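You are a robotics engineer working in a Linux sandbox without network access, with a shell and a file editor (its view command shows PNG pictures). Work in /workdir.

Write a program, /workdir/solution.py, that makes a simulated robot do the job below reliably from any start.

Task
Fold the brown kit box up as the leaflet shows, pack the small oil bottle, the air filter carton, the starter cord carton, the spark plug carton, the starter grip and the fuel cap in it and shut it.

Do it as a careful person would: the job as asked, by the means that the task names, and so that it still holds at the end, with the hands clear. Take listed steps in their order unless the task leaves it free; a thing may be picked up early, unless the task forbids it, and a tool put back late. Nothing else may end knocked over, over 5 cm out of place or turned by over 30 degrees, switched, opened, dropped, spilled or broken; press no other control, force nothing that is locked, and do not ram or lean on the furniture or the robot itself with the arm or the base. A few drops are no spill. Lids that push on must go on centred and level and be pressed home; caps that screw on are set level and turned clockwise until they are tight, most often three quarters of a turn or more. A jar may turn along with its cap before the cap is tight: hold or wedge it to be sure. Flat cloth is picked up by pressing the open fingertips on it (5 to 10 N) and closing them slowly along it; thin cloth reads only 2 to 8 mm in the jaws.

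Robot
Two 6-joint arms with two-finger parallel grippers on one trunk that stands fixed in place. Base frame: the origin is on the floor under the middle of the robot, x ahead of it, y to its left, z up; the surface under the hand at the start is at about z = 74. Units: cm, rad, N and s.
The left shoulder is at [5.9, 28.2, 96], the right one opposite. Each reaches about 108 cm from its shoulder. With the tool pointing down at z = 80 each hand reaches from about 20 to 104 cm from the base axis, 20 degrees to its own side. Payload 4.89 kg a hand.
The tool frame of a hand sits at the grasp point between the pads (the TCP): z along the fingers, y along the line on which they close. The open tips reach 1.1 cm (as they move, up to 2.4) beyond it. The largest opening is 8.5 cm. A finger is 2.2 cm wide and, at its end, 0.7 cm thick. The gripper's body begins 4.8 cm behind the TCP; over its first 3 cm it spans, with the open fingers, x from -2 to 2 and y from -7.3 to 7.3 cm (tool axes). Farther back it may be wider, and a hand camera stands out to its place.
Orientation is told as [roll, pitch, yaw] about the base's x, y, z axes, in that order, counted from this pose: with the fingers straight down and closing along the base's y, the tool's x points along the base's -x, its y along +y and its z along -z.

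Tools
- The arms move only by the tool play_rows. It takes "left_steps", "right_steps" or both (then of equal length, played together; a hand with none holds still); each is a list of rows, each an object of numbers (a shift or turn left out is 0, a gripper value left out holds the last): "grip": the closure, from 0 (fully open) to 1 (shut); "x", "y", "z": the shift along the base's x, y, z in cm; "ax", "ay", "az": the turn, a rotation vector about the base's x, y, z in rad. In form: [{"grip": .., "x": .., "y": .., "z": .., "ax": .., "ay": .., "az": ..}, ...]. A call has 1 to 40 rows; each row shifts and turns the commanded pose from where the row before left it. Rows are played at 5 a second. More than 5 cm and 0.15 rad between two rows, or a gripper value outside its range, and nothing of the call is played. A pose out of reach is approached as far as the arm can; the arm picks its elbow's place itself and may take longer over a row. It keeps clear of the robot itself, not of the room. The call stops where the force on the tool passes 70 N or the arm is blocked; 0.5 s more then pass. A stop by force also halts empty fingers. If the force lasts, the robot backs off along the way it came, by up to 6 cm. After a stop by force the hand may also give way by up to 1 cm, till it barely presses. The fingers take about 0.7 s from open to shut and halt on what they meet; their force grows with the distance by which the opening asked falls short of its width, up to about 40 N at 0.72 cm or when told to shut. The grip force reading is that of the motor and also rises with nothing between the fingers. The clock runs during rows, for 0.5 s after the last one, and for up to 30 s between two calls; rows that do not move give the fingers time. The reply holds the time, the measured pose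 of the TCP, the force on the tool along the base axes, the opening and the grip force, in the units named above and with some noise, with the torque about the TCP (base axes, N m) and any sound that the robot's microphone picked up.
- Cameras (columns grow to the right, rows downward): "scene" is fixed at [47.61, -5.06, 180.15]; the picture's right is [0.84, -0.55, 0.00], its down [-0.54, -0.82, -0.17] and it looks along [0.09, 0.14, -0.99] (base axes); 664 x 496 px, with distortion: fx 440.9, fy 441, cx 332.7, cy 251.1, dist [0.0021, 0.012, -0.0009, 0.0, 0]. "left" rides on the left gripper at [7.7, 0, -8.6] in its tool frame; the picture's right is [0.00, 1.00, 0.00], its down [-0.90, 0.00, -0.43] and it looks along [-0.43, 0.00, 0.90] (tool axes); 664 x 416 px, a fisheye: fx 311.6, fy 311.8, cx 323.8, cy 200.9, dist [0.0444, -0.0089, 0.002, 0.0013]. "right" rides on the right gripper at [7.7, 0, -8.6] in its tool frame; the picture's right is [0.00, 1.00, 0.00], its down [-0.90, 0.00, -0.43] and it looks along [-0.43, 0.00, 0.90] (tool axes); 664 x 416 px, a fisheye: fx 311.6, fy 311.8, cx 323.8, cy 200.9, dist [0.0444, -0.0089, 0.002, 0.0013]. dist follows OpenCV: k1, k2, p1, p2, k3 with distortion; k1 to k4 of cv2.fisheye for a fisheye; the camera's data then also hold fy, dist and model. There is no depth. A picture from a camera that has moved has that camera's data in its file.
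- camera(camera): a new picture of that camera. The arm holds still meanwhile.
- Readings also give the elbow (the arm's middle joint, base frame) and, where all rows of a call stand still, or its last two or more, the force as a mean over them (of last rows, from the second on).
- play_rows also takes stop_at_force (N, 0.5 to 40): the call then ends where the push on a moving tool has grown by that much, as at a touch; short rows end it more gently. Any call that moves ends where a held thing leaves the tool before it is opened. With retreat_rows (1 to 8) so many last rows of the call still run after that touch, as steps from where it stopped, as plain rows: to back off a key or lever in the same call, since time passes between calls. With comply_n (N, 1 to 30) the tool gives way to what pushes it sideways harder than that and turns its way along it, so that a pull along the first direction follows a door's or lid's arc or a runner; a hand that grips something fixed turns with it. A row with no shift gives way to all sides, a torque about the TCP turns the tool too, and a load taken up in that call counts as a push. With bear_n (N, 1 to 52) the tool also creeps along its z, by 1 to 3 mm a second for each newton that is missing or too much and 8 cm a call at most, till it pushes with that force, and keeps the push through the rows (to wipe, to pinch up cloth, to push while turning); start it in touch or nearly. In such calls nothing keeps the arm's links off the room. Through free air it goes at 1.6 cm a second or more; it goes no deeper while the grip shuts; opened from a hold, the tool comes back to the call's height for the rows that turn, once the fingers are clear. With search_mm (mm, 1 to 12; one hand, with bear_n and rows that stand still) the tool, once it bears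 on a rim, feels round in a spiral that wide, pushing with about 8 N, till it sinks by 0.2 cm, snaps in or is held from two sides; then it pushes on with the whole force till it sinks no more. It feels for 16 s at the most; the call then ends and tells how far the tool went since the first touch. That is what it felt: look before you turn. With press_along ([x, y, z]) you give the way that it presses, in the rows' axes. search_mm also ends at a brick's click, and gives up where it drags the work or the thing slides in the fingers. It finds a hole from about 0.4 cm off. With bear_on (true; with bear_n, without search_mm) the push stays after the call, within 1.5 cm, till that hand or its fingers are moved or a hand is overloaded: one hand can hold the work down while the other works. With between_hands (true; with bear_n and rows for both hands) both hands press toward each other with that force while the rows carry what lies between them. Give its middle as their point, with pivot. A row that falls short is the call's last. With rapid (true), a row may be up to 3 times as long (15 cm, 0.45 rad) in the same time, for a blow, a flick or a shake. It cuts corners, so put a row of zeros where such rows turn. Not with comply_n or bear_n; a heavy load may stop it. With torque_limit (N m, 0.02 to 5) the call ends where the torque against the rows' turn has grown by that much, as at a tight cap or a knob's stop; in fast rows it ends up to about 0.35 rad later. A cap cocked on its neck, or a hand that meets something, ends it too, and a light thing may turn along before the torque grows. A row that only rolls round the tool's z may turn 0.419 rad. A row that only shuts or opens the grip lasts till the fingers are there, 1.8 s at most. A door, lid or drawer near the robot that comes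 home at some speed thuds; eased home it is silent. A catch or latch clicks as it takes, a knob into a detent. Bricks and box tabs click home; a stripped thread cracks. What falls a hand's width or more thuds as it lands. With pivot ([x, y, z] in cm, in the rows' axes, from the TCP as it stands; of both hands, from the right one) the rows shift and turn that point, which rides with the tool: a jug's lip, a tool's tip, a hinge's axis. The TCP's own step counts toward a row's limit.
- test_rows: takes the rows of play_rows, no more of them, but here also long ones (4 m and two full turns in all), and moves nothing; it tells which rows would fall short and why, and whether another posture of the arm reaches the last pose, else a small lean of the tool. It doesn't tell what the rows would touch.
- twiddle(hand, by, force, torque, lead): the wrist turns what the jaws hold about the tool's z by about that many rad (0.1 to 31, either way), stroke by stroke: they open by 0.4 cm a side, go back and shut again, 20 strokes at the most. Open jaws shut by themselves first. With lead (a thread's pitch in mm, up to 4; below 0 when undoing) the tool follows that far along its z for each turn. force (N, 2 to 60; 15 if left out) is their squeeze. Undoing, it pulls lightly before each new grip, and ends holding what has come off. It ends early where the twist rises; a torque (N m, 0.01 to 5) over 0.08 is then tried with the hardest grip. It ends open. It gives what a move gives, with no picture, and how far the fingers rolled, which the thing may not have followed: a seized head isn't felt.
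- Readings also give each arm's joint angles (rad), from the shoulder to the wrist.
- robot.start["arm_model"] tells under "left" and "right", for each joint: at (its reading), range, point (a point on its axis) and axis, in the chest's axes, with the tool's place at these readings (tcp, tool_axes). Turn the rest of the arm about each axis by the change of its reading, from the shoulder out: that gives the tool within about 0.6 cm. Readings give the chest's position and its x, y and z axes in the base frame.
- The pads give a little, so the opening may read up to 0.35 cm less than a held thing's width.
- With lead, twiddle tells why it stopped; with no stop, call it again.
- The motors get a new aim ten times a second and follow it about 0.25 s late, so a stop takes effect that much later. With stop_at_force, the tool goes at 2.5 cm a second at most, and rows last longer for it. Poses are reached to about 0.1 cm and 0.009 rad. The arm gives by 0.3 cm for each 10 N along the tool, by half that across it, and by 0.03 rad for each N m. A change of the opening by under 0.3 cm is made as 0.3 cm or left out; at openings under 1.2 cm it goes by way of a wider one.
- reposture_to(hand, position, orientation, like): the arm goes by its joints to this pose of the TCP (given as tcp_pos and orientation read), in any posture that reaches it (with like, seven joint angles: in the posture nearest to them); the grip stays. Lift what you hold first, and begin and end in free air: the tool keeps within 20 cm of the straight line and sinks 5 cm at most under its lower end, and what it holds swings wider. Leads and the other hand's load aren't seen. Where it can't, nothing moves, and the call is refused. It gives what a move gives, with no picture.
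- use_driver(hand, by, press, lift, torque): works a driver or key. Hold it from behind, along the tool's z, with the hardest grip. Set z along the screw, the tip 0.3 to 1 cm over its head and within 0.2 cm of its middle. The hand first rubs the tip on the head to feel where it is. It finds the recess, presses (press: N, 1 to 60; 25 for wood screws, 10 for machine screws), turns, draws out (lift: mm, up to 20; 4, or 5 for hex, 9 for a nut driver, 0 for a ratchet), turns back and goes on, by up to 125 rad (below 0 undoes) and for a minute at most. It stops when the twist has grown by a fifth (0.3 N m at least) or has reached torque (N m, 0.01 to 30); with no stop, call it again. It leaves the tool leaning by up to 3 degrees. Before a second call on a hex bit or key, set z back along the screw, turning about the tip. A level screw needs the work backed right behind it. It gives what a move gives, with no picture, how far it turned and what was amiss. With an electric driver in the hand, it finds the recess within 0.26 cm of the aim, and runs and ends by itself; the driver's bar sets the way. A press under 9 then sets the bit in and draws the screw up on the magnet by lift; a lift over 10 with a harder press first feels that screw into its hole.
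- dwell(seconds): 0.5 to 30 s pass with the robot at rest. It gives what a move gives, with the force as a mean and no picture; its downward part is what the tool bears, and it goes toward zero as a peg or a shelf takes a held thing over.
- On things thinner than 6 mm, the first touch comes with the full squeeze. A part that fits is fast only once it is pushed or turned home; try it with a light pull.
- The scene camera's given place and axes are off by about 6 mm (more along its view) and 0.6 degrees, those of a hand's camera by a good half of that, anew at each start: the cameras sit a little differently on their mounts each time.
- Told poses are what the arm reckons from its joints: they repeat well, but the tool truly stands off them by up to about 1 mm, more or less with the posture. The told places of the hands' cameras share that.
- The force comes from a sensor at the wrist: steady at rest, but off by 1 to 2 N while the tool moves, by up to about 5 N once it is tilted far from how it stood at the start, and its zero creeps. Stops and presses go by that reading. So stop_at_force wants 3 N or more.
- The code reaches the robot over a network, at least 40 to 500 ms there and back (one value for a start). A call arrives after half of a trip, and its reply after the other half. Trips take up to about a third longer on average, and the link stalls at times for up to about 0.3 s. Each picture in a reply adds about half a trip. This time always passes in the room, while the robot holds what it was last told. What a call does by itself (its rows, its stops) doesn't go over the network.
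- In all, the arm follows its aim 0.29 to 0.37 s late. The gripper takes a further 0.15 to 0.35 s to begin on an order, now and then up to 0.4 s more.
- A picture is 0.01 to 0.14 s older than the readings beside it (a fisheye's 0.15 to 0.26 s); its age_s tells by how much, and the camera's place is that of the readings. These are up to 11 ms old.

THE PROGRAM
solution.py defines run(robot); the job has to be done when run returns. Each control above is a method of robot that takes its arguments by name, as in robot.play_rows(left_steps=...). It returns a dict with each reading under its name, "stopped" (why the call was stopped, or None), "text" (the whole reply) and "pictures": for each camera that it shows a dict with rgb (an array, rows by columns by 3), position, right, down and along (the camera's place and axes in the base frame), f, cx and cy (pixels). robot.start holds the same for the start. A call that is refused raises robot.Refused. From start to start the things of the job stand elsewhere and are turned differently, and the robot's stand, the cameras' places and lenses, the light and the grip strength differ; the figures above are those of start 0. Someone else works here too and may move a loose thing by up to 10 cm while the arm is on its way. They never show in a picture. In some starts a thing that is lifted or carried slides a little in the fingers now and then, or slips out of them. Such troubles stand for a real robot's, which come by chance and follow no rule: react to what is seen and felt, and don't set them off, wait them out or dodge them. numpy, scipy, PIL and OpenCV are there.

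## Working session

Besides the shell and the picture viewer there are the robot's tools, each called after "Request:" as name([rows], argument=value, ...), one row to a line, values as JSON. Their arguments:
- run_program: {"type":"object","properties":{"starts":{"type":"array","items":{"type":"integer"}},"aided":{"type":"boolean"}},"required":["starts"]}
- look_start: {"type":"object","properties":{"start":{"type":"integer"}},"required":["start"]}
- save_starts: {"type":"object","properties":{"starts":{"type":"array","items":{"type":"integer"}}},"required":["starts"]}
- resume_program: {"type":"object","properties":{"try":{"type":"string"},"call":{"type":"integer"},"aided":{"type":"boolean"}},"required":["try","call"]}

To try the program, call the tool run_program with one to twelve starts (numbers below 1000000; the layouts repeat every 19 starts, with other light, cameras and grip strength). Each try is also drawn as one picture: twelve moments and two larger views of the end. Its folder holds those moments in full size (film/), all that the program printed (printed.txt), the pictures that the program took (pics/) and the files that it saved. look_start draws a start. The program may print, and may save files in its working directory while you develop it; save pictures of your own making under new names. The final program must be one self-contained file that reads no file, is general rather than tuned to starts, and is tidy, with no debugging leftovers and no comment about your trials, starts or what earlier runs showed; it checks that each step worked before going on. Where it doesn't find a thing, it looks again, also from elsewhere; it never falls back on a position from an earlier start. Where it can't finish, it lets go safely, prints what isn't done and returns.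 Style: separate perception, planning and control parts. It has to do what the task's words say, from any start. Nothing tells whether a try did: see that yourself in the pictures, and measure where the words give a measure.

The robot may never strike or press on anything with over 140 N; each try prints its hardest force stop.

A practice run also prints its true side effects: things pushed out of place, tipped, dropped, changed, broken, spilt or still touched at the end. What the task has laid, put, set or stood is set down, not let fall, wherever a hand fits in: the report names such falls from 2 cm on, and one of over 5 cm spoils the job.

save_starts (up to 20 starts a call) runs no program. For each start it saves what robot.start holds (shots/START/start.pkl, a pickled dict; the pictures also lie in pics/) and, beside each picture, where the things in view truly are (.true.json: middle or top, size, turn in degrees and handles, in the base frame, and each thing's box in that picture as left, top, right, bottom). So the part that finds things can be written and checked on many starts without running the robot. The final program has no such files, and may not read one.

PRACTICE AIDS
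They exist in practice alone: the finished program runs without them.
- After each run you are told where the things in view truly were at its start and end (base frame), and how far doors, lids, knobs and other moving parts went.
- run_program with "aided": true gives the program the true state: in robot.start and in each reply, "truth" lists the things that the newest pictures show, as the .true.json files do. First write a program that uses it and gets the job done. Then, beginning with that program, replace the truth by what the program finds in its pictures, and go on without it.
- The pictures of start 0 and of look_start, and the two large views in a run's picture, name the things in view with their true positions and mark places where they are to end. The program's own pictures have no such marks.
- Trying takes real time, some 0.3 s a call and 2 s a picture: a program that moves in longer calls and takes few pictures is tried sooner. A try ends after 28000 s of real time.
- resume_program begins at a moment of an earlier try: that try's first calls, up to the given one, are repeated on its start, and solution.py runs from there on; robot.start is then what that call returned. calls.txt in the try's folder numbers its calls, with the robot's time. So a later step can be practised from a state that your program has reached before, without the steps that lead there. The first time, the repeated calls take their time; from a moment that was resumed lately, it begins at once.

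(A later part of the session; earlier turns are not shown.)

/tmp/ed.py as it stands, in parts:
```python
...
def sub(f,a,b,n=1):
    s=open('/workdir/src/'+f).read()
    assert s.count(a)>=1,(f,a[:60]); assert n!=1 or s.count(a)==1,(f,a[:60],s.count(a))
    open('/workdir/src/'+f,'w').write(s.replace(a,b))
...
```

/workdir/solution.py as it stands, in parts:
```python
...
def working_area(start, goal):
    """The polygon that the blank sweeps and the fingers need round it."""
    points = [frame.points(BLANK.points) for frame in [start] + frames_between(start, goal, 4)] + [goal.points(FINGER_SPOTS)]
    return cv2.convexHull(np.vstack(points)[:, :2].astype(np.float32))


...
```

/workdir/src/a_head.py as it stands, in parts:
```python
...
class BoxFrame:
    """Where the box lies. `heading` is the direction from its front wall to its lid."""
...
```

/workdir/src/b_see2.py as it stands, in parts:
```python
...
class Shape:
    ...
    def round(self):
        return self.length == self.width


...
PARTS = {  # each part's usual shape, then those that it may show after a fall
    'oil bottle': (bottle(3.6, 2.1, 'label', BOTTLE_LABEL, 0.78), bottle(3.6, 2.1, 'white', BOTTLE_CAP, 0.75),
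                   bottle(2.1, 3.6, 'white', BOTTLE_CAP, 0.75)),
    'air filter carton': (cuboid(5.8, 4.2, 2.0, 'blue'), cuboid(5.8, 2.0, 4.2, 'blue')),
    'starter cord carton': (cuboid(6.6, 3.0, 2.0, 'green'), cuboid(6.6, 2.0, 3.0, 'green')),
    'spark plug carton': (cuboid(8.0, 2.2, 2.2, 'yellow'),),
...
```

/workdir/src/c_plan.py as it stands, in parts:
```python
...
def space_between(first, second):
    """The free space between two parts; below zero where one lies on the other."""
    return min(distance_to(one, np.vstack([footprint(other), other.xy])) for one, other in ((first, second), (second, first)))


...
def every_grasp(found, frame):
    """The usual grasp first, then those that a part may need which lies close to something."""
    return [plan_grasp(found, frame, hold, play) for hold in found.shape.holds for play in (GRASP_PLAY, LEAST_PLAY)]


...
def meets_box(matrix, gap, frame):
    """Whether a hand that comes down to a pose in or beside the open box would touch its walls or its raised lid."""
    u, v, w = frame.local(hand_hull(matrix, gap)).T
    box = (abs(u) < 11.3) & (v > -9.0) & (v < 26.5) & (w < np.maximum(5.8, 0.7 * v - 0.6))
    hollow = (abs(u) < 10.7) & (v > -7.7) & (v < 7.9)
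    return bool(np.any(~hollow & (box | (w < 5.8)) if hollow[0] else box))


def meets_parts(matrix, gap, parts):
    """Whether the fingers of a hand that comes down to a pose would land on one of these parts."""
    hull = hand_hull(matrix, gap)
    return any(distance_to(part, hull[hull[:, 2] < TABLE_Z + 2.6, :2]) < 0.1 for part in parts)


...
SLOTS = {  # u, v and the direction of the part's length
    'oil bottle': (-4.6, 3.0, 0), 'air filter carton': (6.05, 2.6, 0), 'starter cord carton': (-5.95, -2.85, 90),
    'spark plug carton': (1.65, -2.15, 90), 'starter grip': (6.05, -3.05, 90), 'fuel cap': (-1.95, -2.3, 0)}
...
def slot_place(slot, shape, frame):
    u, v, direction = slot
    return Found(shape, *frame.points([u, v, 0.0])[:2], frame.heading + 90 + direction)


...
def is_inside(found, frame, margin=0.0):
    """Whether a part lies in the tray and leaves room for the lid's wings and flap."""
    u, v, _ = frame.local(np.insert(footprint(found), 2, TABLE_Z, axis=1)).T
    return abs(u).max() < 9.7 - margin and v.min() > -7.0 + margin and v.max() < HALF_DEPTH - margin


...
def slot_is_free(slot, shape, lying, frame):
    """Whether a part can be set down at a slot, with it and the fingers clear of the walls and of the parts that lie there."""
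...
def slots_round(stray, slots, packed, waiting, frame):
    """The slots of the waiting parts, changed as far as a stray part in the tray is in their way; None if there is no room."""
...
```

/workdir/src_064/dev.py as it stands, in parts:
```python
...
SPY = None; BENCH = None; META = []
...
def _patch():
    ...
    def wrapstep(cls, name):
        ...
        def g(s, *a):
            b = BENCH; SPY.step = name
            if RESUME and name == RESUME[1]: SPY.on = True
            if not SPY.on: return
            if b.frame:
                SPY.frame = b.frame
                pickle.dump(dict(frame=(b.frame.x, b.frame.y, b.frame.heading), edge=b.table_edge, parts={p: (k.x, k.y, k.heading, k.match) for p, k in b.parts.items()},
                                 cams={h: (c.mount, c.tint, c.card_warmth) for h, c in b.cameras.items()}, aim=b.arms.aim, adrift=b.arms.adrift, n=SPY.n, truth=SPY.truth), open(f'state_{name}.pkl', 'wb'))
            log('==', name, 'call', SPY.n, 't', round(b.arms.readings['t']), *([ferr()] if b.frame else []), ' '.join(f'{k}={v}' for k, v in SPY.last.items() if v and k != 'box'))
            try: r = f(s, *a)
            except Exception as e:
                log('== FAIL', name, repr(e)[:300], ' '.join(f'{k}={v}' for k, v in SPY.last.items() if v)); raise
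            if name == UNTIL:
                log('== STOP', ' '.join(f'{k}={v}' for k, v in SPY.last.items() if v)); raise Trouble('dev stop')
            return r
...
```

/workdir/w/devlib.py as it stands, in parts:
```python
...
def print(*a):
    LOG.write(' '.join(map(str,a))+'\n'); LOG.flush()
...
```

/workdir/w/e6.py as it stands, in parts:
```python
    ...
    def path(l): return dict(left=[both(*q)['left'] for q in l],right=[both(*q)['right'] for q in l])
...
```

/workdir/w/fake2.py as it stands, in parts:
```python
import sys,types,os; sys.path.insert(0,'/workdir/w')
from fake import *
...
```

```bash
cd /workdir; cat src/b_see2.py
```

```text
# ----------------------------------------------------------------------------
# Perception: the parts
# ----------------------------------------------------------------------------

def block(left, right, near, far):
    return np.array([(left, near), (right, near), (right, far), (left, far)], float)


def disc(radius):
    angles = np.arange(0, 360, 20)
    return radius * np.c_[cosd(angles), sind(angles)]


@dataclass(frozen=True)
class Hold:
    """Where jaws can take a part: its width there, their place from its middle, and their turn from square to its length."""
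    width: float
    along: float = 0.0
    across: float = 0.0
    twist: float = 0.0


@dataclass(frozen=True, eq=False)
class Shape:
    """A part as it lies on the table.

    `patches` are the convex pieces that show its colour, each with its lowest
    and highest level; of several `colours`, any may match, and a match counts
    from `fair` on. The first of its `holds` is the usual one.
    """
    length: float
    width: float
    height: float
    colours: tuple
    patches: tuple
    holds: tuple
    fair: float = 0.7

    @property
    def round(self):
        return self.length == self.width


def cuboid(length, width, height, *colours):
    holds = [Hold(width, share * (length / 2 - 0.9)) for share in (0, 0.5, -0.5, 1, -1)]
    holds += [Hold(length, 0.0, share * (width / 2 - 0.3), 90) for share in (0, 1, -1) if length + 1.6 < MAX_GAP]
    return Shape(length, width, height, colours, ((block(-length / 2, length / 2, -width / 2, width / 2), 0.0, height),), tuple(holds))


def bottle(width, height, colour, mark, fair):
    holds = tuple(Hold(width, along) for along in (-0.7, -1.9, 0.9, -3.0))
    return Shape(8.0, width, height, (colour,), ((mark, height, height),), holds, fair)


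BOTTLE_LABEL, BOTTLE_CAP = block(-3.35, 1.45, -1.35, 1.35), block(2.7, 4.0, -0.75, 0.75)
T_GRIP = Shape(6.2, 3.0, 1.8, ('dark', 'black'), (
    (np.array([(-3.1, 1.48), (3.1, 1.48), (3.1, 0.35), (0.95, 0.0), (-0.95, 0.0), (-3.1, 0.35)]), 0.1, 1.7),
    (np.array([(-0.95, 0.0), (0.95, 0.0), (0.68, -1.48), (-0.68, -1.48)]), 0.1, 1.7)),
    (Hold(3.0), Hold(6.2, 0.0, 0.7, 90), Hold(1.3, 2.4, 0.85), Hold(1.3, -2.4, 0.85), Hold(6.2, 0.0, -0.1, 90)), 0.75)
ROUND_CAP = Shape(4.1, 4.1, 2.1, ('red',), ((disc(2.03), 0.0, 1.6),), tuple(Hold(4.1, twist=twist) for twist in range(0, 180, 15)))
PARTS = {  # each part's usual shape, then those that it may show after a fall
    'oil bottle': (bottle(3.6, 2.1, 'label', BOTTLE_LABEL, 0.78), bottle(3.6, 2.1, 'white', BOTTLE_CAP, 0.75),
                   bottle(2.1, 3.6, 'white', BOTTLE_CAP, 0.75)),
    'air filter carton': (cuboid(5.8, 4.2, 2.0, 'blue'), cuboid(5.8, 2.0, 4.2, 'blue')),
    'starter cord carton': (cuboid(6.6, 3.0, 2.0, 'green'), cuboid(6.6, 2.0, 3.0, 'green')),
    'spark plug carton': (cuboid(8.0, 2.2, 2.2, 'yellow'),),
    'starter grip': (T_GRIP, cuboid(6.2, 1.8, 2.0, 'dark', 'black')),
    'fuel cap': (ROUND_CAP, cuboid(3.4, 2.0, 3.0, 'red'))}


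@dataclass(frozen=True)
class Found:
    """The shape that a part showed, where it was seen, and how well it matched (0 to 1)."""
    shape: Shape
    x: float
    y: float
    heading: float
    match: float = 0.0

    @property
    def xy(self):
        return np.array([self.x, self.y])

    def moved(self, shift):
        return Found(self.shape, self.x + shift[0], self.y + shift[1], self.heading)


DARKNESS = {'dark': 0.55, 'black': 0.75}    # how far below the surroundings' log brightness; a shadow may be dark, too


def colour_mask(levels, seen, colour):
    """Which pixels have a colour; `levels` are log colours in which the table is grey."""
    red, green, blue = np.moveaxis(levels, -1, 0)
    masks = {'blue': (blue - red > 0.36) & (blue - green > 0.12),
             'green': (green - red > 0.14) & (2 * green - red - blue > 0.16),
             'yellow': (green - blue > 0.4) & (red - green < 0.42 * (green - blue)) & (red > green - 0.1),
             'red': (red - green > 0.55) & (red - blue > 0.45)}
    if colour in masks:
        return masks[colour] & seen
    brightest = levels.max(-1)
    grey = (abs(blue - red - 0.2) < 0.32) & (green - red < 0.25)
    return (brightest < np.percentile(brightest[seen], 72) - DARKNESS[colour]) & grey & seen


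def brush(radius):
    return cv2.getStructuringElement(cv2.MORPH_ELLIPSE, (2 * int(round(radius)) + 1,) * 2)


def filled(mask, largest):
    """The mask's blobs up to a size, each grown to its convex hull."""
    result = np.zeros_like(mask)
    for contour in cv2.findContours(mask, cv2.RETR_EXTERNAL, cv2.CHAIN_APPROX_SIMPLE)[0]:
        hull = cv2.convexHull(contour)
        if cv2.contourArea(hull) < largest:
            cv2.fillConvexPoly(result, hull, 1)
    return result


class ShapeMatcher:
    """Matches a part's silhouette to the blobs of its colour in one view."""

    def __init__(self, view, shape, colour, low, high, step, floor):
        self.shape, self.colour, self.low, self.step, self.floor = shape, colour, low, step, floor
        self.eye = view.place - TABLE_Z * W
        rgb, self.seen = view.sample(view.rgb, level_grid(low, high, step, floor + shape.height))
        self.levels = np.log(cv2.GaussianBlur(rgb, (0, 0), 0.1 / step) + 6) - view.camera.tint
        self.mask = self._blobs() if self.seen.any() else self.seen.astype(np.uint8)

    def _blobs(self):
        mask = colour_mask(self.levels, self.seen, self.colour).astype(np.uint8)
        mask = cv2.morphologyEx(mask, cv2.MORPH_OPEN, brush(0.1 / self.step))
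        if self.colour in DARKNESS:
            return cv2.morphologyEx(mask, cv2.MORPH_CLOSE, brush(0.35 / self.step))
        return filled(cv2.morphologyEx(mask, cv2.MORPH_CLOSE, brush(0.6 / self.step)), 90 / self.step ** 2)

    def matches(self):
        areas = [cv2.contourArea(np.float32(corners)) for corners, _, _ in self.shape.patches]
        own_middle = np.average([corners.mean(0) for corners, _, _ in self.shape.patches], axis=0, weights=areas)
        _, _, stats, middles = cv2.connectedComponentsWithStats(self.mask)
        sizes = stats[:, cv2.CC_STAT_AREA] * self.step ** 2 / sum(areas)
        return [self._settle(self.low + middle * self.step, own_middle)
                for middle, size in zip(middles[1:], sizes[1:]) if 0.45 < size < 2.6]

    def _settle(self, middle, own_middle):
        """The best match near a blob's middle, with the part lying either way round."""
        def start(angle):
            return np.r_[middle - turn(W, angle)[:2, :2] @ own_middle, angle]

        angle = max(range(0, 1 if self.shape.round else 360, 12), key=lambda angle: self._score(start(angle)))
        return max((self._climb(start(angle + half)) for half in (0, 180)), key=lambda found: found.match)

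    def _climb(self, place):
        best = self._score(place)
        moves = np.vstack([np.diag([1, 1, 14.0]), -np.diag([1, 1, 14.0])])
        for size in (0.5, 0.25, 0.12, 0.06):
            while True:
                score, index = max((self._score(place + size * move), index) for index, move in enumerate(moves))
                if score <= best + 1e-4:
                    break
                best, place = score, place + size * moves[index]
        return Found(self.shape, *place, best)

    def _cells(self, place, points, level):
        """Where points of the part, at a height, show in the grid that lies level with its top."""
        placed = points @ turn(W, place[2])[:2, :2].T + place[:2] - self.eye[:2]
        drop = self.eye[2] - self.floor
        return (self.eye[:2] + placed * (drop - self.shape.height) / (drop - level) - self.low) / self.step

    def _score(self, place):
        """Shared over joint area of the part's silhouette and the mask round it."""
        reach = int(6.0 / self.step)
        corner = np.round((place[:2] - self.low) / self.step).astype(int) - reach
        if corner.min() < 0 or (corner + 2 * reach > self.mask.shape[::-1]).any():
            return 0.0
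        outline = np.zeros((8 * reach, 8 * reach), np.uint8)
        for corners, bottom, top in self.shape.patches:
            cells = (np.vstack([self._cells(place, corners, level) for level in (bottom, top)]) - corner) * 4 + 1.5
            cv2.fillConvexPoly(outline, cv2.convexHull(np.round(cells * 8).astype(np.int32)), 255, shift=3)
        outline = cv2.resize(outline, (2 * reach, 2 * reach), interpolation=cv2.INTER_AREA) / 255.0
        size = 2 * int(0.9 / self.step) + 1
        window = np.s_[corner[1]:corner[1] + 2 * reach, corner[0]:corner[0] + 2 * reach]
        mask = self.mask[window] * cv2.dilate((outline > 0).astype(np.uint8), np.ones((size, size), np.uint8))
        return float(np.minimum(outline, mask).sum() / np.maximum(outline, mask).sum())


def spots(left, right, near, far):
    x, y = np.meshgrid(np.linspace(left, right, 1 + round((right - left) / 0.3)), np.linspace(near, far, 1 + round((far - near) / 0.3)))
    return np.c_[x.ravel(), y.ravel()]


class LabelMatcher(ShapeMatcher):
    """Matches the bottle's pattern: a label that is dark in blue light within a white rim, and a cap that is dark in red light."""
    RED, BLUE = 0, 2
    PATTERN = (  # spots, their height, their shade and the colour in which it shows
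        (np.vstack([spots(-3.1, 1.2, y, y) for y in (-1.1, 0.0, 1.1)] + [spots(x, x, -1.1, 1.1) for x in (-3.1, 1.2)]), 2.1, -1.0, BLUE),
        (np.vstack([spots(-3.3, 1.4, y, y) for y in (-1.58, 1.58)]), 2.1, 1.0, BLUE),
        (np.vstack([spots(x, x, -1.3, 1.3) for x in (-3.62, 1.72)]), 2.1, 1.0, BLUE),
        (spots(3.05, 3.65, -0.5, 0.5), 1.3, -1.0, RED),
        (np.vstack([spots(3.0, 4.2, y, y) for y in (-1.5, 1.5)] + [spots(4.7, 4.7, -1.2, 1.2)]), 1.3, 0.3, RED))

    def _blobs(self):
        blue = np.where(self.seen, self.levels[..., 2], np.median(self.levels[self.seen, 2])).astype(np.float32)
        around = cv2.morphologyEx(blue, cv2.MORPH_CLOSE, np.ones((int(4.2 / self.step) | 1,) * 2, np.uint8))
        label = around - cv2.GaussianBlur(blue, (0, 0), 0.3 / self.step) > 0.5
        return cv2.morphologyEx(label.astype(np.uint8), cv2.MORPH_OPEN, brush(0.65 / self.step))

    def _score(self, place):
        """The correlation of the picture with the pattern, each of whose regions counts alike; less where no cap stands out."""
        regions = [(*self._cells(place, points, level).T[::-1], np.full(len(points), colour)) for points, level, _, colour in self.PATTERN]
        levels = [ndimage.map_coordinates(self.levels, region, order=1) for region in regions]
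        weights = np.concatenate([ndimage.map_coordinates(self.seen, region[:2], order=0) / len(region[0]) for region in regions])
        if weights.sum() < 0.94 * len(regions):
            return 0.0
        shades = np.concatenate([np.full(len(points), shade) for points, _, shade, _ in self.PATTERN])
        spread = np.cov(np.exp(np.concatenate(levels)), shades, aweights=weights)
        capped = np.interp(np.median(levels[-1]) - np.median(levels[-2]), [0.1, 0.35], [0.65, 1.0])
        return float(capped * spread[0, 1] / np.sqrt(spread[0, 0] * spread[1, 1] + 1e-9))


class BareBottleMatcher(ShapeMatcher):
    """Matches the bottle with its label out of sight: an evenly light body with darker surroundings, next to the black cap."""

    def _blobs(self):
        return cv2.morphologyEx(colour_mask(self.levels, self.seen, 'black').astype(np.uint8), cv2.MORPH_OPEN, brush(0.3 / self.step))

    def _score(self, place):
        def blue(points, level=self.shape.height):
            return ndimage.map_coordinates(self.levels[..., 2], self._cells(place, points, level).T[::-1], order=1)

        def rim(half, rear):
            return [blue(spots(rear, 1.4, y, y)) for y in (half, -half)] + [blue(spots(rear, rear, -half, half))]

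        body = np.concatenate(rim(self.shape.width / 2 - 0.35, -3.6))
        white = np.percentile(body, 70)
        sides = [np.clip((white - side) / 0.2, 0, 1).mean() for side in rim(self.shape.width / 2 + 0.3, -4.3)]
        cap = np.clip((white - blue(spots(3.05, 3.65, -0.4, 0.4), self.shape.height / 2 + 0.4)) / 1.0, 0, 1).mean()
        return float(np.clip(1.2 - abs(body - white) / 0.3, 0, 1).mean() * (np.mean(sides) + min(sides)) / 2 * cap)


def find_part(views, shapes, low, high, step, floor=0.0, lenient=False):
    """The best supported match of a part's shapes between two corners, or None. In the box, among its neighbours, less will do."""
    low, high, allowance = np.subtract(low, 6.5), np.add(high, 6.5), 0.12 if floor or lenient else 0.0
    matchers = [{'label': LabelMatcher, 'white': BareBottleMatcher}.get(colour, ShapeMatcher)(view, shape, colour, low, high, step, floor)
                for view in views for shape in shapes for colour in shape.colours]

    def margin(found):
        return found.match - found.shape.fair + allowance

    def backing(found):
        return sum(margin(other) ** 2 for other in matches if other.shape is found.shape and np.linalg.norm(other.xy - found.xy) < 2.0)

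    matches = [found for matcher in matchers for found in matcher.matches() if margin(found) > 0]
    return max(matches, key=lambda found: backing(found) + 0.01 * found.match, default=None)
```

```bash
cd /workdir; sed -n 308,385p src/e_job.py; awk 'length>140{print FILENAME": "FNR": "$0}' src/[a-e]_*.py; cat w/sum.sh w/lg.sh w/ed.py
```

```text
    def _free_grasps(self, part):
        others = self._others(part)
        return [grasp for grasp in every_grasp(self.bench.parts[part], self.bench.frame)
                if not self._meets_box(grasp) and not meets_parts(grasp.pose, grasp.opening, others)]

    def _sight(self, part):
        """Looks at a part from right above it until it lies as it was expected to. Returns its usual grasp."""
        bench = self.bench
        for _ in range(2 * self.TRIES):
            searched = part not in bench.parts
            if searched:
                bench.search_part(part)
            expected, grasp = bench.parts[part], self._plan(part)
            if self._is_hemmed_in(grasp):
                self._drag_out(part)
                continue
            self._go_over(grasp.hand, grasp.hover, MAX_GAP)
            found = find_part([bench.view(grasp.hand)], bench.shapes(part), expected.xy - 12, expected.xy + 12, 0.08, grasp.floor, searched)
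            if found is None:
                del bench.parts[part]
                continue
            bench.parts[part] = found
            better = self._plan(part)
            if better.hand == grasp.hand and is_near(grasp.pose, better.pose, 2.0, 23) and not self._is_hemmed_in(better):
                return better
        raise Trouble(f'the {part} could not be made out')

    def _drag(self, hand, at_top, pull):
        """Lowers the fingertips by feel onto a part or behind it, pulls, and lifts them off."""
        height = self.arms.aim[hand][2, 3]
        on_part = self.arms.follow({hand: [Way(shifted(at_top, -W * 0.9), 1.5)]}, stop_at_force=4.0)
        start = shifted(self.arms.aim[hand], -W * (0.35 if on_part else 0.0))
        end = shifted(start, pull)
        self.arms.follow({hand: [Way(start, rest=0.4), Way(end, 4, rest=0.4), Way(above(end, height), 5)]})

    def _drag_out(self, part):
        """Draws a part on the table away from what hems it in, and looks where the part and the box then lie."""
        bench = self.bench
        hand, at_top, pull = plan_drag(bench.parts[part], bench.frame, self._others(part))
        over = shifted(at_top, W * 1.3)
        outside = shifted(over, pull + 5.0 * outward(hand) * V)
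        self._go_over(hand, outside, 0.0)
        self.arms.follow({hand: [Way(over, 8, rest=0.4)]})
        self._drag(hand, at_top, pull)
        self.arms.follow({hand: [Way(outside, 8), Way(above(outside, TABLE_Z + 24))]})
        bench.locate_box(TRAY if bench.lid_raised else BLANK)
        bench.search_part(part)

    def _drag_inward(self, part):
        """Draws a part that no fingers get round toward the tray's middle, while the other hand holds the box."""
        bench = self.bench
        spot, at_top, pull = plan_inward_drag(bench.parts[part], bench.frame)
        at_top, pull = bench.frame.tool_pose(at_top), bench.frame.axes @ pull
        self._go_over(bench.lid, shifted(at_top, W * 3.5), 0.0)
        bench.hold(bench.front, spot, hand_down(0, 55, -90), 0.9, 5.4)
        self._drag(bench.lid, at_top, pull)
        bench.move({bench.front: [Way(shifted(bench.at(bench.front), W * 3 - V * 4), 8)]})
        bench.parts[part] = bench.parts[part].moved(pull)

    def _reach(self, part):
        """Sights a part, and hooks it nearer as long as an upright hand doesn't reach it."""
        for _ in range(self.TRIES):
            grasp = self._sight(part)
            if grasp.upright:
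                return
            hand, found = grasp.hand, self.bench.parts[part]
            behind, pull = plan_hook(hand, found)
            self.arms.follow({hand: [Way(shifted(behind, W * 8), gap=0.0, rest=0.4), Way(shifted(behind, W * 3), 12)]})
            self.arms.follow({hand: [Way(behind, 2.5)]}, stop_at_force=4.0)
            end = shifted(self.arms.aim[hand], pull)
            self.arms.follow({hand: [Way(end, 5), Way(shifted(end, W * 8), 10)]})
            self.bench.parts[part] = found.moved(pull)
        raise Trouble(f'the {part} is out of reach')

    def _take(self, part):
        """Grips a part where it lies, by a hold that leaves the fingers room and has not failed there."""
        failed = []
        for _ in range(2 * self.TRIES):
src/c_plan.py: 211:     points = [(x * side, y * end, z) for x, y, z in fingers + [(2.0, 7.3, -4.8), (4.0, 2.5, -6.5)] for side in (1, 0, -1) for end in (1, -1)]
src/e_job.py: 539:             DBG('front', self.arms.clicks - clicks, round(support(views, bench.frame, FRONT_WALL, 0.4), 2), round(support(views, bench.frame, TRAY, 0.4), 2))
# sh w/sum.sh RUN PATTERN WIDTH
date +%T; for d in /workdir/runs/$1_*; do echo "## $(basename $d)"; grep -E "${2:-^(==|>>)}" $d/log.txt | cut -c1-${3:-200}; done
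# sh w/lg.sh DIR FROM TO WIDTH
sed -n "/== $2/,/== ${3:-END}/p" /workdir/runs/$1/log.txt | grep -v ' shot ' | sed 's/; the commanded pose is now the measured//; s/stopped in //; s/np.float64//g; s/-0,/0,/g; s/-0)/0)/g' | cut -c1-${4:-170}
import re,sys
def sub(f,a,b,n=1):
    s=open('/workdir/src/'+f).read()
    assert s.count(a)>=1,(f,a[:60]); assert n!=1 or s.count(a)==1,(f,a[:60],s.count(a))
    open('/workdir/src/'+f,'w').write(s.replace(a,b))
def cut(f,a,b,new):
    """replace from marker a up to (not including) marker b"""
    s=open('/workdir/src/'+f).read(); i=s.index(a); j=s.index(b,i+1) if b else len(s)
    open('/workdir/src/'+f,'w').write(s[:i]+new+s[j:])
```

```bash
cd /workdir; python - <<'P'
import sys; sys.path.insert(0,'/workdir/w')
from ed import *
sub('c_plan.py',"""    points = [(x * side, y * end, z) for x, y, z in fingers + [(2.0, 7.3, -4.8), (4.0, 2.5, -6.5)] for side in (1, 0, -1) for end in (1, -1)]
""","""    corners = fingers + [(2.0, 7.3, -4.8), (4.0, 2.5, -6.5)]
    points = [(x * side, y * end, z) for x, y, z in corners for side in (1, 0, -1) for end in (1, -1)]
""")
P
sh w/final.sh; time python w/fake2.py 0 9
```

```text
unused ['_', '__init__', 'run']
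1993 lines, widest 140 0 over 140
0 calls 239 t 598 ['old_front1882/oll_front1904/_play1312:c3.4', 'old_front1882/oll_front1910/_play1312:c4.4', 'The box is folded, packed and shut.']
9 calls 237 t 595 ['old_front1882/oll_front1904/_play1312:c3.4', 'old_front1882/oll_front1910/_play1312:c4.4', 'The box is folded, packed and shut.']
real	0m5.263s
user	0m5.283s
sys	0m0.088s
```

```bash
cd /workdir; cat > w/slots2d.py <<'P'
import sys,types,os,time,numpy as np
os.chdir('/workdir')
src=''.join(open('src/'+f).read() for f in sorted(os.listdir('src')) if f[1]=='_')
m=types.ModuleType('sol'); sys.modules['sol']=m; exec(src,m.__dict__)
rng=np.random.default_rng(0)
for hd in (-90,90):
    fr=m.BoxFrame(58,0,hd); P=list(m.PARTS)
    for i,p in enumerate(P):
        lying=[m.slot_place(m.SLOTS[q],m.PARTS[q][0],fr) for q in P[:i]]
        pl=m.slot_place(m.SLOTS[p],m.PARTS[p][0],fr)
        print(hd,p,m.slot_is_free(m.SLOTS[p],m.PARTS[p][0],[],fr),m.slot_is_free(m.SLOTS[p],m.PARTS[p][0],lying,fr),[round(m.space_between(pl,o),2) for o in lying], [ (g.hold,g.opening) for g in m.every_grasp(pl,fr) if not m.meets_box(g.pose,g.opening,fr) and not m.meets_parts(g.pose,g.opening,lying)][:1])
fr=m.BoxFrame(58,0,-90)
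for i,p in enumerate(P):
    ok=n=0; T=[]
    while n<25:
        f=m.slot_place((rng.uniform(-9,9),rng.uniform(-7,7),rng.uniform(-90,90)),m.PARTS[p][0],fr)
        if not m.is_inside(f,fr): continue
        n+=1; t=time.time()
        s=m.slots_round(f,m.SLOTS,{q:m.PARTS[q][0] for q in P[:i]},{q:m.PARTS[q][0] for q in P[i+1:]},fr); T.append(time.time()-t); ok+=s is not None
    print(p,ok,n,np.mean(T).round(2),np.max(T).round(2))
P
python w/slots2d.py
```

```text
-90 oil bottle True True [] [(Hold(width=3.6, along=-0.7, across=0.0, twist=0.0), 5.2)]
-90 air filter carton True True [np.float64(3.75)] [(Hold(width=4.2, along=0.0, across=0.0, twist=0.0), 5.800000000000001)]
-90 starter cord carton True True [np.float64(0.75), np.float64(7.6)] [(Hold(width=3.0, along=0.0, across=0.0, twist=0.0), 4.6)]
-90 spark plug carton True True [np.float64(1.15), np.float64(0.4), np.float64(5.0)] [(Hold(width=2.2, along=0.0, across=0.0, twist=0.0), 3.8000000000000003)]
-90 starter grip True True [np.float64(5.15), np.float64(0.45), np.float64(9.0), np.float64(1.8)] [(Hold(width=3.0, along=0.0, across=0.0, twist=0.0), 3.8)]
-90 fuel cap True False [np.float64(1.48), np.float64(3.05), np.float64(0.45), np.float64(0.45), np.float64(4.45)] []
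90 oil bottle True True [] [(Hold(width=3.6, along=-0.7, across=0.0, twist=0.0), 5.2)]
90 air filter carton True True [np.float64(3.75)] [(Hold(width=4.2, along=0.0, across=0.0, twist=0.0), 5.800000000000001)]
90 starter cord carton True True [np.float64(0.75), np.float64(7.6)] [(Hold(width=3.0, along=0.0, across=0.0, twist=0.0), 4.6)]
90 spark plug carton True True [np.float64(1.15), np.float64(0.4), np.float64(5.0)] [(Hold(width=2.2, along=0.0, across=0.0, twist=0.0), 3.8000000000000003)]
90 starter grip True True [np.float64(5.15), np.float64(0.45), np.float64(9.0), np.float64(1.8)] [(Hold(width=3.0, along=0.0, across=0.0, twist=0.0), 3.8)]
90 fuel cap True False [np.float64(1.48), np.float64(3.05), np.float64(0.45), np.float64(0.45), np.float64(4.45)] []
oil bottle 0 25 1.08 1.68
air filter carton 4 25 0.75 1.77
starter cord carton 6 25 0.73 1.46
spark plug carton 11 25 0.41 1.01
starter grip 14 25 0.26 0.61
fuel cap 25 25 0.0 0.0
```

```bash
cd /workdir; python - <<'P'
import sys; sys.path.insert(0,'/workdir/w')
from ed import *
sub('dev.py',"""            if RESUME and name == RESUME[1]: SPY.on = True
""","""            if RESUME and name == RESUME[1]:
                SPY.on = True
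                if cls is Packer: s.area = working_area(b.frame, b.frame)
""")
P
sh w/mk.sh; python -c "import ast;ast.parse(open('/workdir/solution.py').read())"
```

```text
(no output)
```

Request:
run_program(starts=[121,123,108], aided=true)

```text
start 121: the program ran to its end; ended at 650 s after 267 calls; force stops 0; side effects: none; picture: runs/067_start121/film.png
truly, at the start (base frame, cm): brown kit box middle [59.9, 16.8, 74.1], turned 160.0 degrees; small oil bottle middle [47.8, -20.8, 75.0], turned 26.0 degrees; brown kit box inside top [59.8, 16.7, 74.3], turned 160.0 degrees; air filter carton middle [45.1, 41.6, 75.0], turned 171.0 degrees; starter cord carton middle [64.2, 43.1, 75.0], turned 100.0 degrees; spark plug carton middle [63.1, 56.3, 75.1], turned 55.0 degrees; starter grip middle [50.8, -29.6, 74.9], turned 27.0 degrees; fuel cap middle [64.1, -21.2, 75.0], turned 122.0 degrees; brown kit box lid flap middle [49.5, -12.0, 74.1], turned to 0.0 degrees (shut 90.0, open 0.0); brown kit box lid middle [52.8, -2.9, 74.1], turned to 0.0 degrees (shut 90.0, open 0.0); brown kit box left lid wing middle [64.1, -7.3, 74.1], turned to 0.0 degrees (shut 90.0, open 0.0); brown kit box right lid wing middle [41.2, 0.9, 74.1], turned to 0.0 degrees (shut 90.0, open 0.0); brown kit box back wall middle [56.2, 6.7, 74.1], turned to -0.0 degrees (shut 90.0, open 0.0); brown kit box left back ear middle [68.7, 2.3, 74.1], turned to 0.0 degrees (shut 90.0, open 0.0); brown kit box right front ear middle [51.0, 31.4, 74.1], turned to -0.0 degrees (shut 90.0, open 0.0); brown kit box right back ear middle [43.8, 11.2, 74.1], turned to 0.0 degrees (shut 90.0, open 0.0)
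truly, at the end (base frame, cm): brown kit box wall top middle [52.4, 15.5, 79.3], turned to 89.9 degrees (shut 90.0, open 0.0); brown kit box lid middle [52.6, 7.1, 79.1], turned to 91.3 degrees (shut 90.0, open 0.0); brown kit box lid flap middle [52.5, 14.7, 76.9], turned to 88.8 degrees (shut 90.0, open 0.0); brown kit box inner wall middle [52.4, 15.1, 76.7], turned to 89.4 degrees (shut 90.0, open 0.0); brown kit box front wall middle [52.4, 15.8, 76.7], turned to 89.4 degrees (shut 90.0, open 0.0); brown kit box back wall middle [52.7, -0.6, 76.7], turned to 89.6 degrees (shut 90.0, open 0.0); brown kit box right lid wing middle [42.5, 7.2, 77.2], turned to 94.1 degrees (shut 90.0, open 0.0); brown kit box right side middle [41.9, 7.4, 76.7], turned to 89.3 degrees (shut 90.0, open 0.0); brown kit box left side middle [63.2, 7.8, 76.7], turned to 89.3 degrees (shut 90.0, open 0.0); box leaflet middle [90.9, 5.9, 87.3], turned -83.0 degrees
truly, parts that move: brown kit box lid flap turns from 90 (shut) to 0 (open) degrees: 0 at the start, 0 to 124.2 on the way, 88.8 at the end; brown kit box lid turns from 90 (shut) to 0 (open) degrees: 0 at the start, -0.4 to 91.3 on the way, 91.3 at the end; brown kit box left lid wing turns from 90 (shut) to 0 (open) degrees: 0 at the start, 0 to 165.6 on the way, 95.6 at the end; brown kit box right lid wing turns from 90 (shut) to 0 (open) degrees: 0 at the start, 0 to 163.8 on the way, 94.1 at the end; brown kit box back wall turns from 90 (shut) to 0 (open) degrees: -0 at the start, -0.1 to 90.5 on the way, 89.6 at the end; brown kit box left back ear turns from 90 (shut) to 0 (open) degrees: 0 at the start, -55.6 to 157.9 on the way, 89.6 at the end; brown kit box right front ear turns from 90 (shut) to 0 (open) degrees: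 -0 at the start, -52.1 to 159.6 on the way, 89.6 at the end; brown kit box right back ear turns from 90 (shut) to 0 (open) degrees: 0 at the start, -52 to 157.6 on the way, 89.6 at the end
The box is folded, packed and shut.

start 123: the program ran to its end; ended at 783 s after 288 calls; force stops 0; side effects: none; picture: runs/067_start123/film.png
truly, at the start (base frame, cm): brown kit box middle [75.9, 3.4, 74.1], turned -169.0 degrees; small oil bottle middle [102.8, -32.1, 75.0], turned -74.0 degrees; brown kit box inside top [75.9, 3.2, 74.3], turned -169.0 degrees; air filter carton middle [67.9, 34.6, 75.0], turned -171.0 degrees; starter cord carton middle [94.5, 47.8, 75.0], turned 85.0 degrees; spark plug carton middle [79.7, 36.7, 75.1], turned 48.0 degrees; starter grip middle [63.6, -37.9, 74.9], turned 40.0 degrees; fuel cap middle [60.2, -19.4, 75.0], turned 80.0 degrees; brown kit box inner wall middle [72.9, 19.5, 74.1], turned to -0.0 degrees (shut 90.0, open 0.0); brown kit box right front ear middle [60.9, 11.5, 74.1], turned to -0.0 degrees (shut 90.0, open 0.0); brown kit box wall top middle [73.4, 16.8, 74.1], turned to -0.0 degrees (shut 90.0, open 0.0); brown kit box front wall middle [73.9, 13.9, 74.1], turned to -0.0 degrees (shut 90.0, open 0.0); brown kit box right side middle [62.9, 1.0, 74.1], turned to 0.0 degrees (shut 90.0, open 0.0); brown kit box right back ear middle [64.9, -9.5, 74.1], turned to 0.0 degrees (shut 90.0, open 0.0); brown kit box right lid wing middle [67.8, -19.7, 74.1], turned to 0.0 degrees (shut 90.0, open 0.0); brown kit box left front ear middle [86.9, 16.4, 74.1], turned to -0.0 degrees (shut 90.0, open 0.0)
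truly, at the end (base frame, cm): brown kit box middle [68.2, 3.5, 74.1], turned -179.0 degrees; brown kit box wall top middle [68.0, 11.4, 79.3], turned to 89.1 degrees (shut 90.0, open 0.0); brown kit box lid middle [68.2, 3.0, 79.2], turned to 90.2 degrees (shut 90.0, open 0.0); brown kit box lid flap middle [68.0, 10.6, 77.1], turned to 89.9 degrees (shut 90.0, open 0.0); brown kit box inner wall middle [68.0, 11.0, 76.8], turned to 90.1 degrees (shut 90.0, open 0.0); brown kit box front wall middle [68.0, 11.7, 76.7], turned to 89.4 degrees (shut 90.0, open 0.0); brown kit box back wall middle [68.3, -4.7, 76.7], turned to 89.9 degrees (shut 90.0, open 0.0); brown kit box left side middle [78.8, 3.7, 76.7], turned to 89.2 degrees (shut 90.0, open 0.0); brown kit box right side middle [57.5, 3.3, 76.7], turned to 89.2 degrees (shut 90.0, open 0.0); box leaflet middle [106.2, 19.4, 87.3], turned -70.0 degrees
truly, parts that move: brown kit box inner wall turns from 90 (shut) to 0 (open) degrees: -0 at the start, -0 to 109.5 on the way, 90.1 at the end; brown kit box right front ear turns from 90 (shut) to 0 (open) degrees: -0 at the start, -50 to 157 on the way, 89.6 at the end; brown kit box wall top turns from 90 (shut) to 0 (open) degrees: -0 at the start, -0.2 to 97.4 on the way, 89.1 at the end; brown kit box front wall turns from 90 (shut) to 0 (open) degrees: -0 at the start, -0.1 to 90.5 on the way, 89.4 at the end; brown kit box right side turns from 90 (shut) to 0 (open) degrees: 0 at the start, 0 to 152.4 on the way, 89.2 at the end; brown kit box right back ear turns from 90 (shut) to 0 (open) degrees: 0 at the start, -50 to 159 on the way, 89.6 at the end; brown kit box right lid wing turns from 90 (shut) to 0 (open) degrees: 0 at the start, 0 to 162.2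 on the way, 93.9 at the end; brown kit box left front ear turns from 90 (shut) to 0 (open) degrees: -0 at the start, -45.1 to 158.1 on the way, 89.6 at the end
The box is folded, packed and shut.

start 108: the program ran to its end; ended at 694 s after 286 calls; force stops 0; side effects: none; picture: runs/067_start108/film.png
truly, at the start (base frame, cm): brown kit box middle [55.4, 10.7, 74.1], turned 169.0 degrees; small oil bottle middle [66.2, -25.4, 75.0], turned -119.0 degrees; brown kit box inside top [55.3, 10.6, 74.3], turned 169.0 degrees; air filter carton middle [61.3, 36.6, 75.0], turned 173.0 degrees; starter cord carton middle [78.8, 43.3, 75.0], turned 60.0 degrees; spark plug carton middle [51.5, 37.2, 75.1], turned 164.0 degrees; starter grip middle [82.2, -32.2, 74.9], turned -67.0 degrees; fuel cap middle [57.7, -36.4, 75.0], turned 24.0 degrees; brown kit box inner wall middle [58.7, 26.9, 74.1], turned to -0.0 degrees (shut 90.0, open 0.0); brown kit box lid flap middle [49.3, -19.3, 74.1], turned to 0.0 degrees (shut 90.0, open 0.0); brown kit box wall top middle [58.1, 24.1, 74.1], turned to -0.0 degrees (shut 90.0, open 0.0); brown kit box lid middle [51.2, -9.8, 74.1], turned to 0.0 degrees (shut 90.0, open 0.0); brown kit box front wall middle [57.5, 21.3, 74.1], turned to -0.0 degrees (shut 90.0, open 0.0); brown kit box left front ear middle [70.5, 18.7, 74.1], turned to -0.0 degrees (shut 90.0, open 0.0); brown kit box left lid wing middle [63.1, -12.5, 74.1], turned to 0.0 degrees (shut 90.0, open 0.0); brown kit box right lid wing middle [39.2, -7.7, 74.1], turned to 0.0 degrees (shut 90.0, open 0.0)
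truly, at the end (base frame, cm): brown kit box middle [50.0, 16.0, 74.1], turned -147.0 degrees; small oil bottle middle [55.8, 15.8, 75.3], turned -145.0 degrees; brown kit box inside top [50.1, 15.8, 74.3], turned -147.0 degrees; air filter carton middle [46.3, 10.5, 75.3], turned -147.0 degrees; starter cord carton middle [53.5, 21.5, 75.3], turned 123.0 degrees; spark plug carton middle [47.6, 16.7, 75.4], turned 122.0 degrees; starter grip middle [43.6, 15.0, 75.2], turned 123.0 degrees; fuel cap middle [50.6, 19.0, 75.3], turned 26.0 degrees; brown kit box lid flap middle [63.8, -5.6, 87.2], turned to 48.9 degrees (shut 90.0, open 0.0); brown kit box wall top middle [45.7, 22.6, 79.3], turned to 90.4 degrees (shut 90.0, open 0.0); brown kit box lid middle [60.2, 0.1, 81.0], turned to -0.5 degrees (shut 90.0, open 0.0); brown kit box front wall middle [45.5, 22.9, 76.7], turned to 89.4 degrees (shut 90.0, open 0.0); brown kit box inner wall middle [45.9, 22.3, 76.7], turned to 88.8 degrees (shut 90.0, open 0.0); brown kit box left lid wing middle [68.2, 6.1, 82.9], turned to 96.5 degrees (shut 90.0, open 0.0); brown kit box right lid wing middle [51.3, -4.7, 82.9], turned to 94.0 degrees (shut 90.0, open 0.0); brown kit box left side middle [58.9, 21.8, 76.7], turned to 89.6 degrees (shut 90.0, open 0.0)
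truly, parts that move: brown kit box inner wall turns from 90 (shut) to 0 (open) degrees: -0 at the start, -0 to 108.9 on the way, 88.8 at the end; brown kit box lid flap turns from 90 (shut) to 0 (open) degrees: 0 at the start, 0 to 56.6 on the way, 48.9 at the end; brown kit box wall top turns from 90 (shut) to 0 (open) degrees: -0 at the start, -0 to 97.7 on the way, 90.4 at the end; brown kit box lid turns from 90 (shut) to 0 (open) degrees: 0 at the start, -0.5 to 8 on the way, -0.5 at the end; brown kit box front wall turns from 90 (shut) to 0 (open) degrees: -0 at the start, -0.1 to 90.5 on the way, 89.4 at the end; brown kit box left front ear turns from 90 (shut) to 0 (open) degrees: -0 at the start, -62.5 to 157.7 on the way, 89.6 at the end; brown kit box left lid wing turns from 90 (shut) to 0 (open) degrees: 0 at the start, 0 to 167.4 on the way, 96.5 at the end; brown kit box right lid wing turns from 90 (shut) to 0 (open) degrees: 0 at the start, 0 to 162.8 on the way, 94 at the end
Stopped because left hand out of reach, approached as far as the arm can: row 15 (row 15: the arm would meet the robot's body; short by 2.9 cm and 0.0 rad). Not done: shutting the lid.
```

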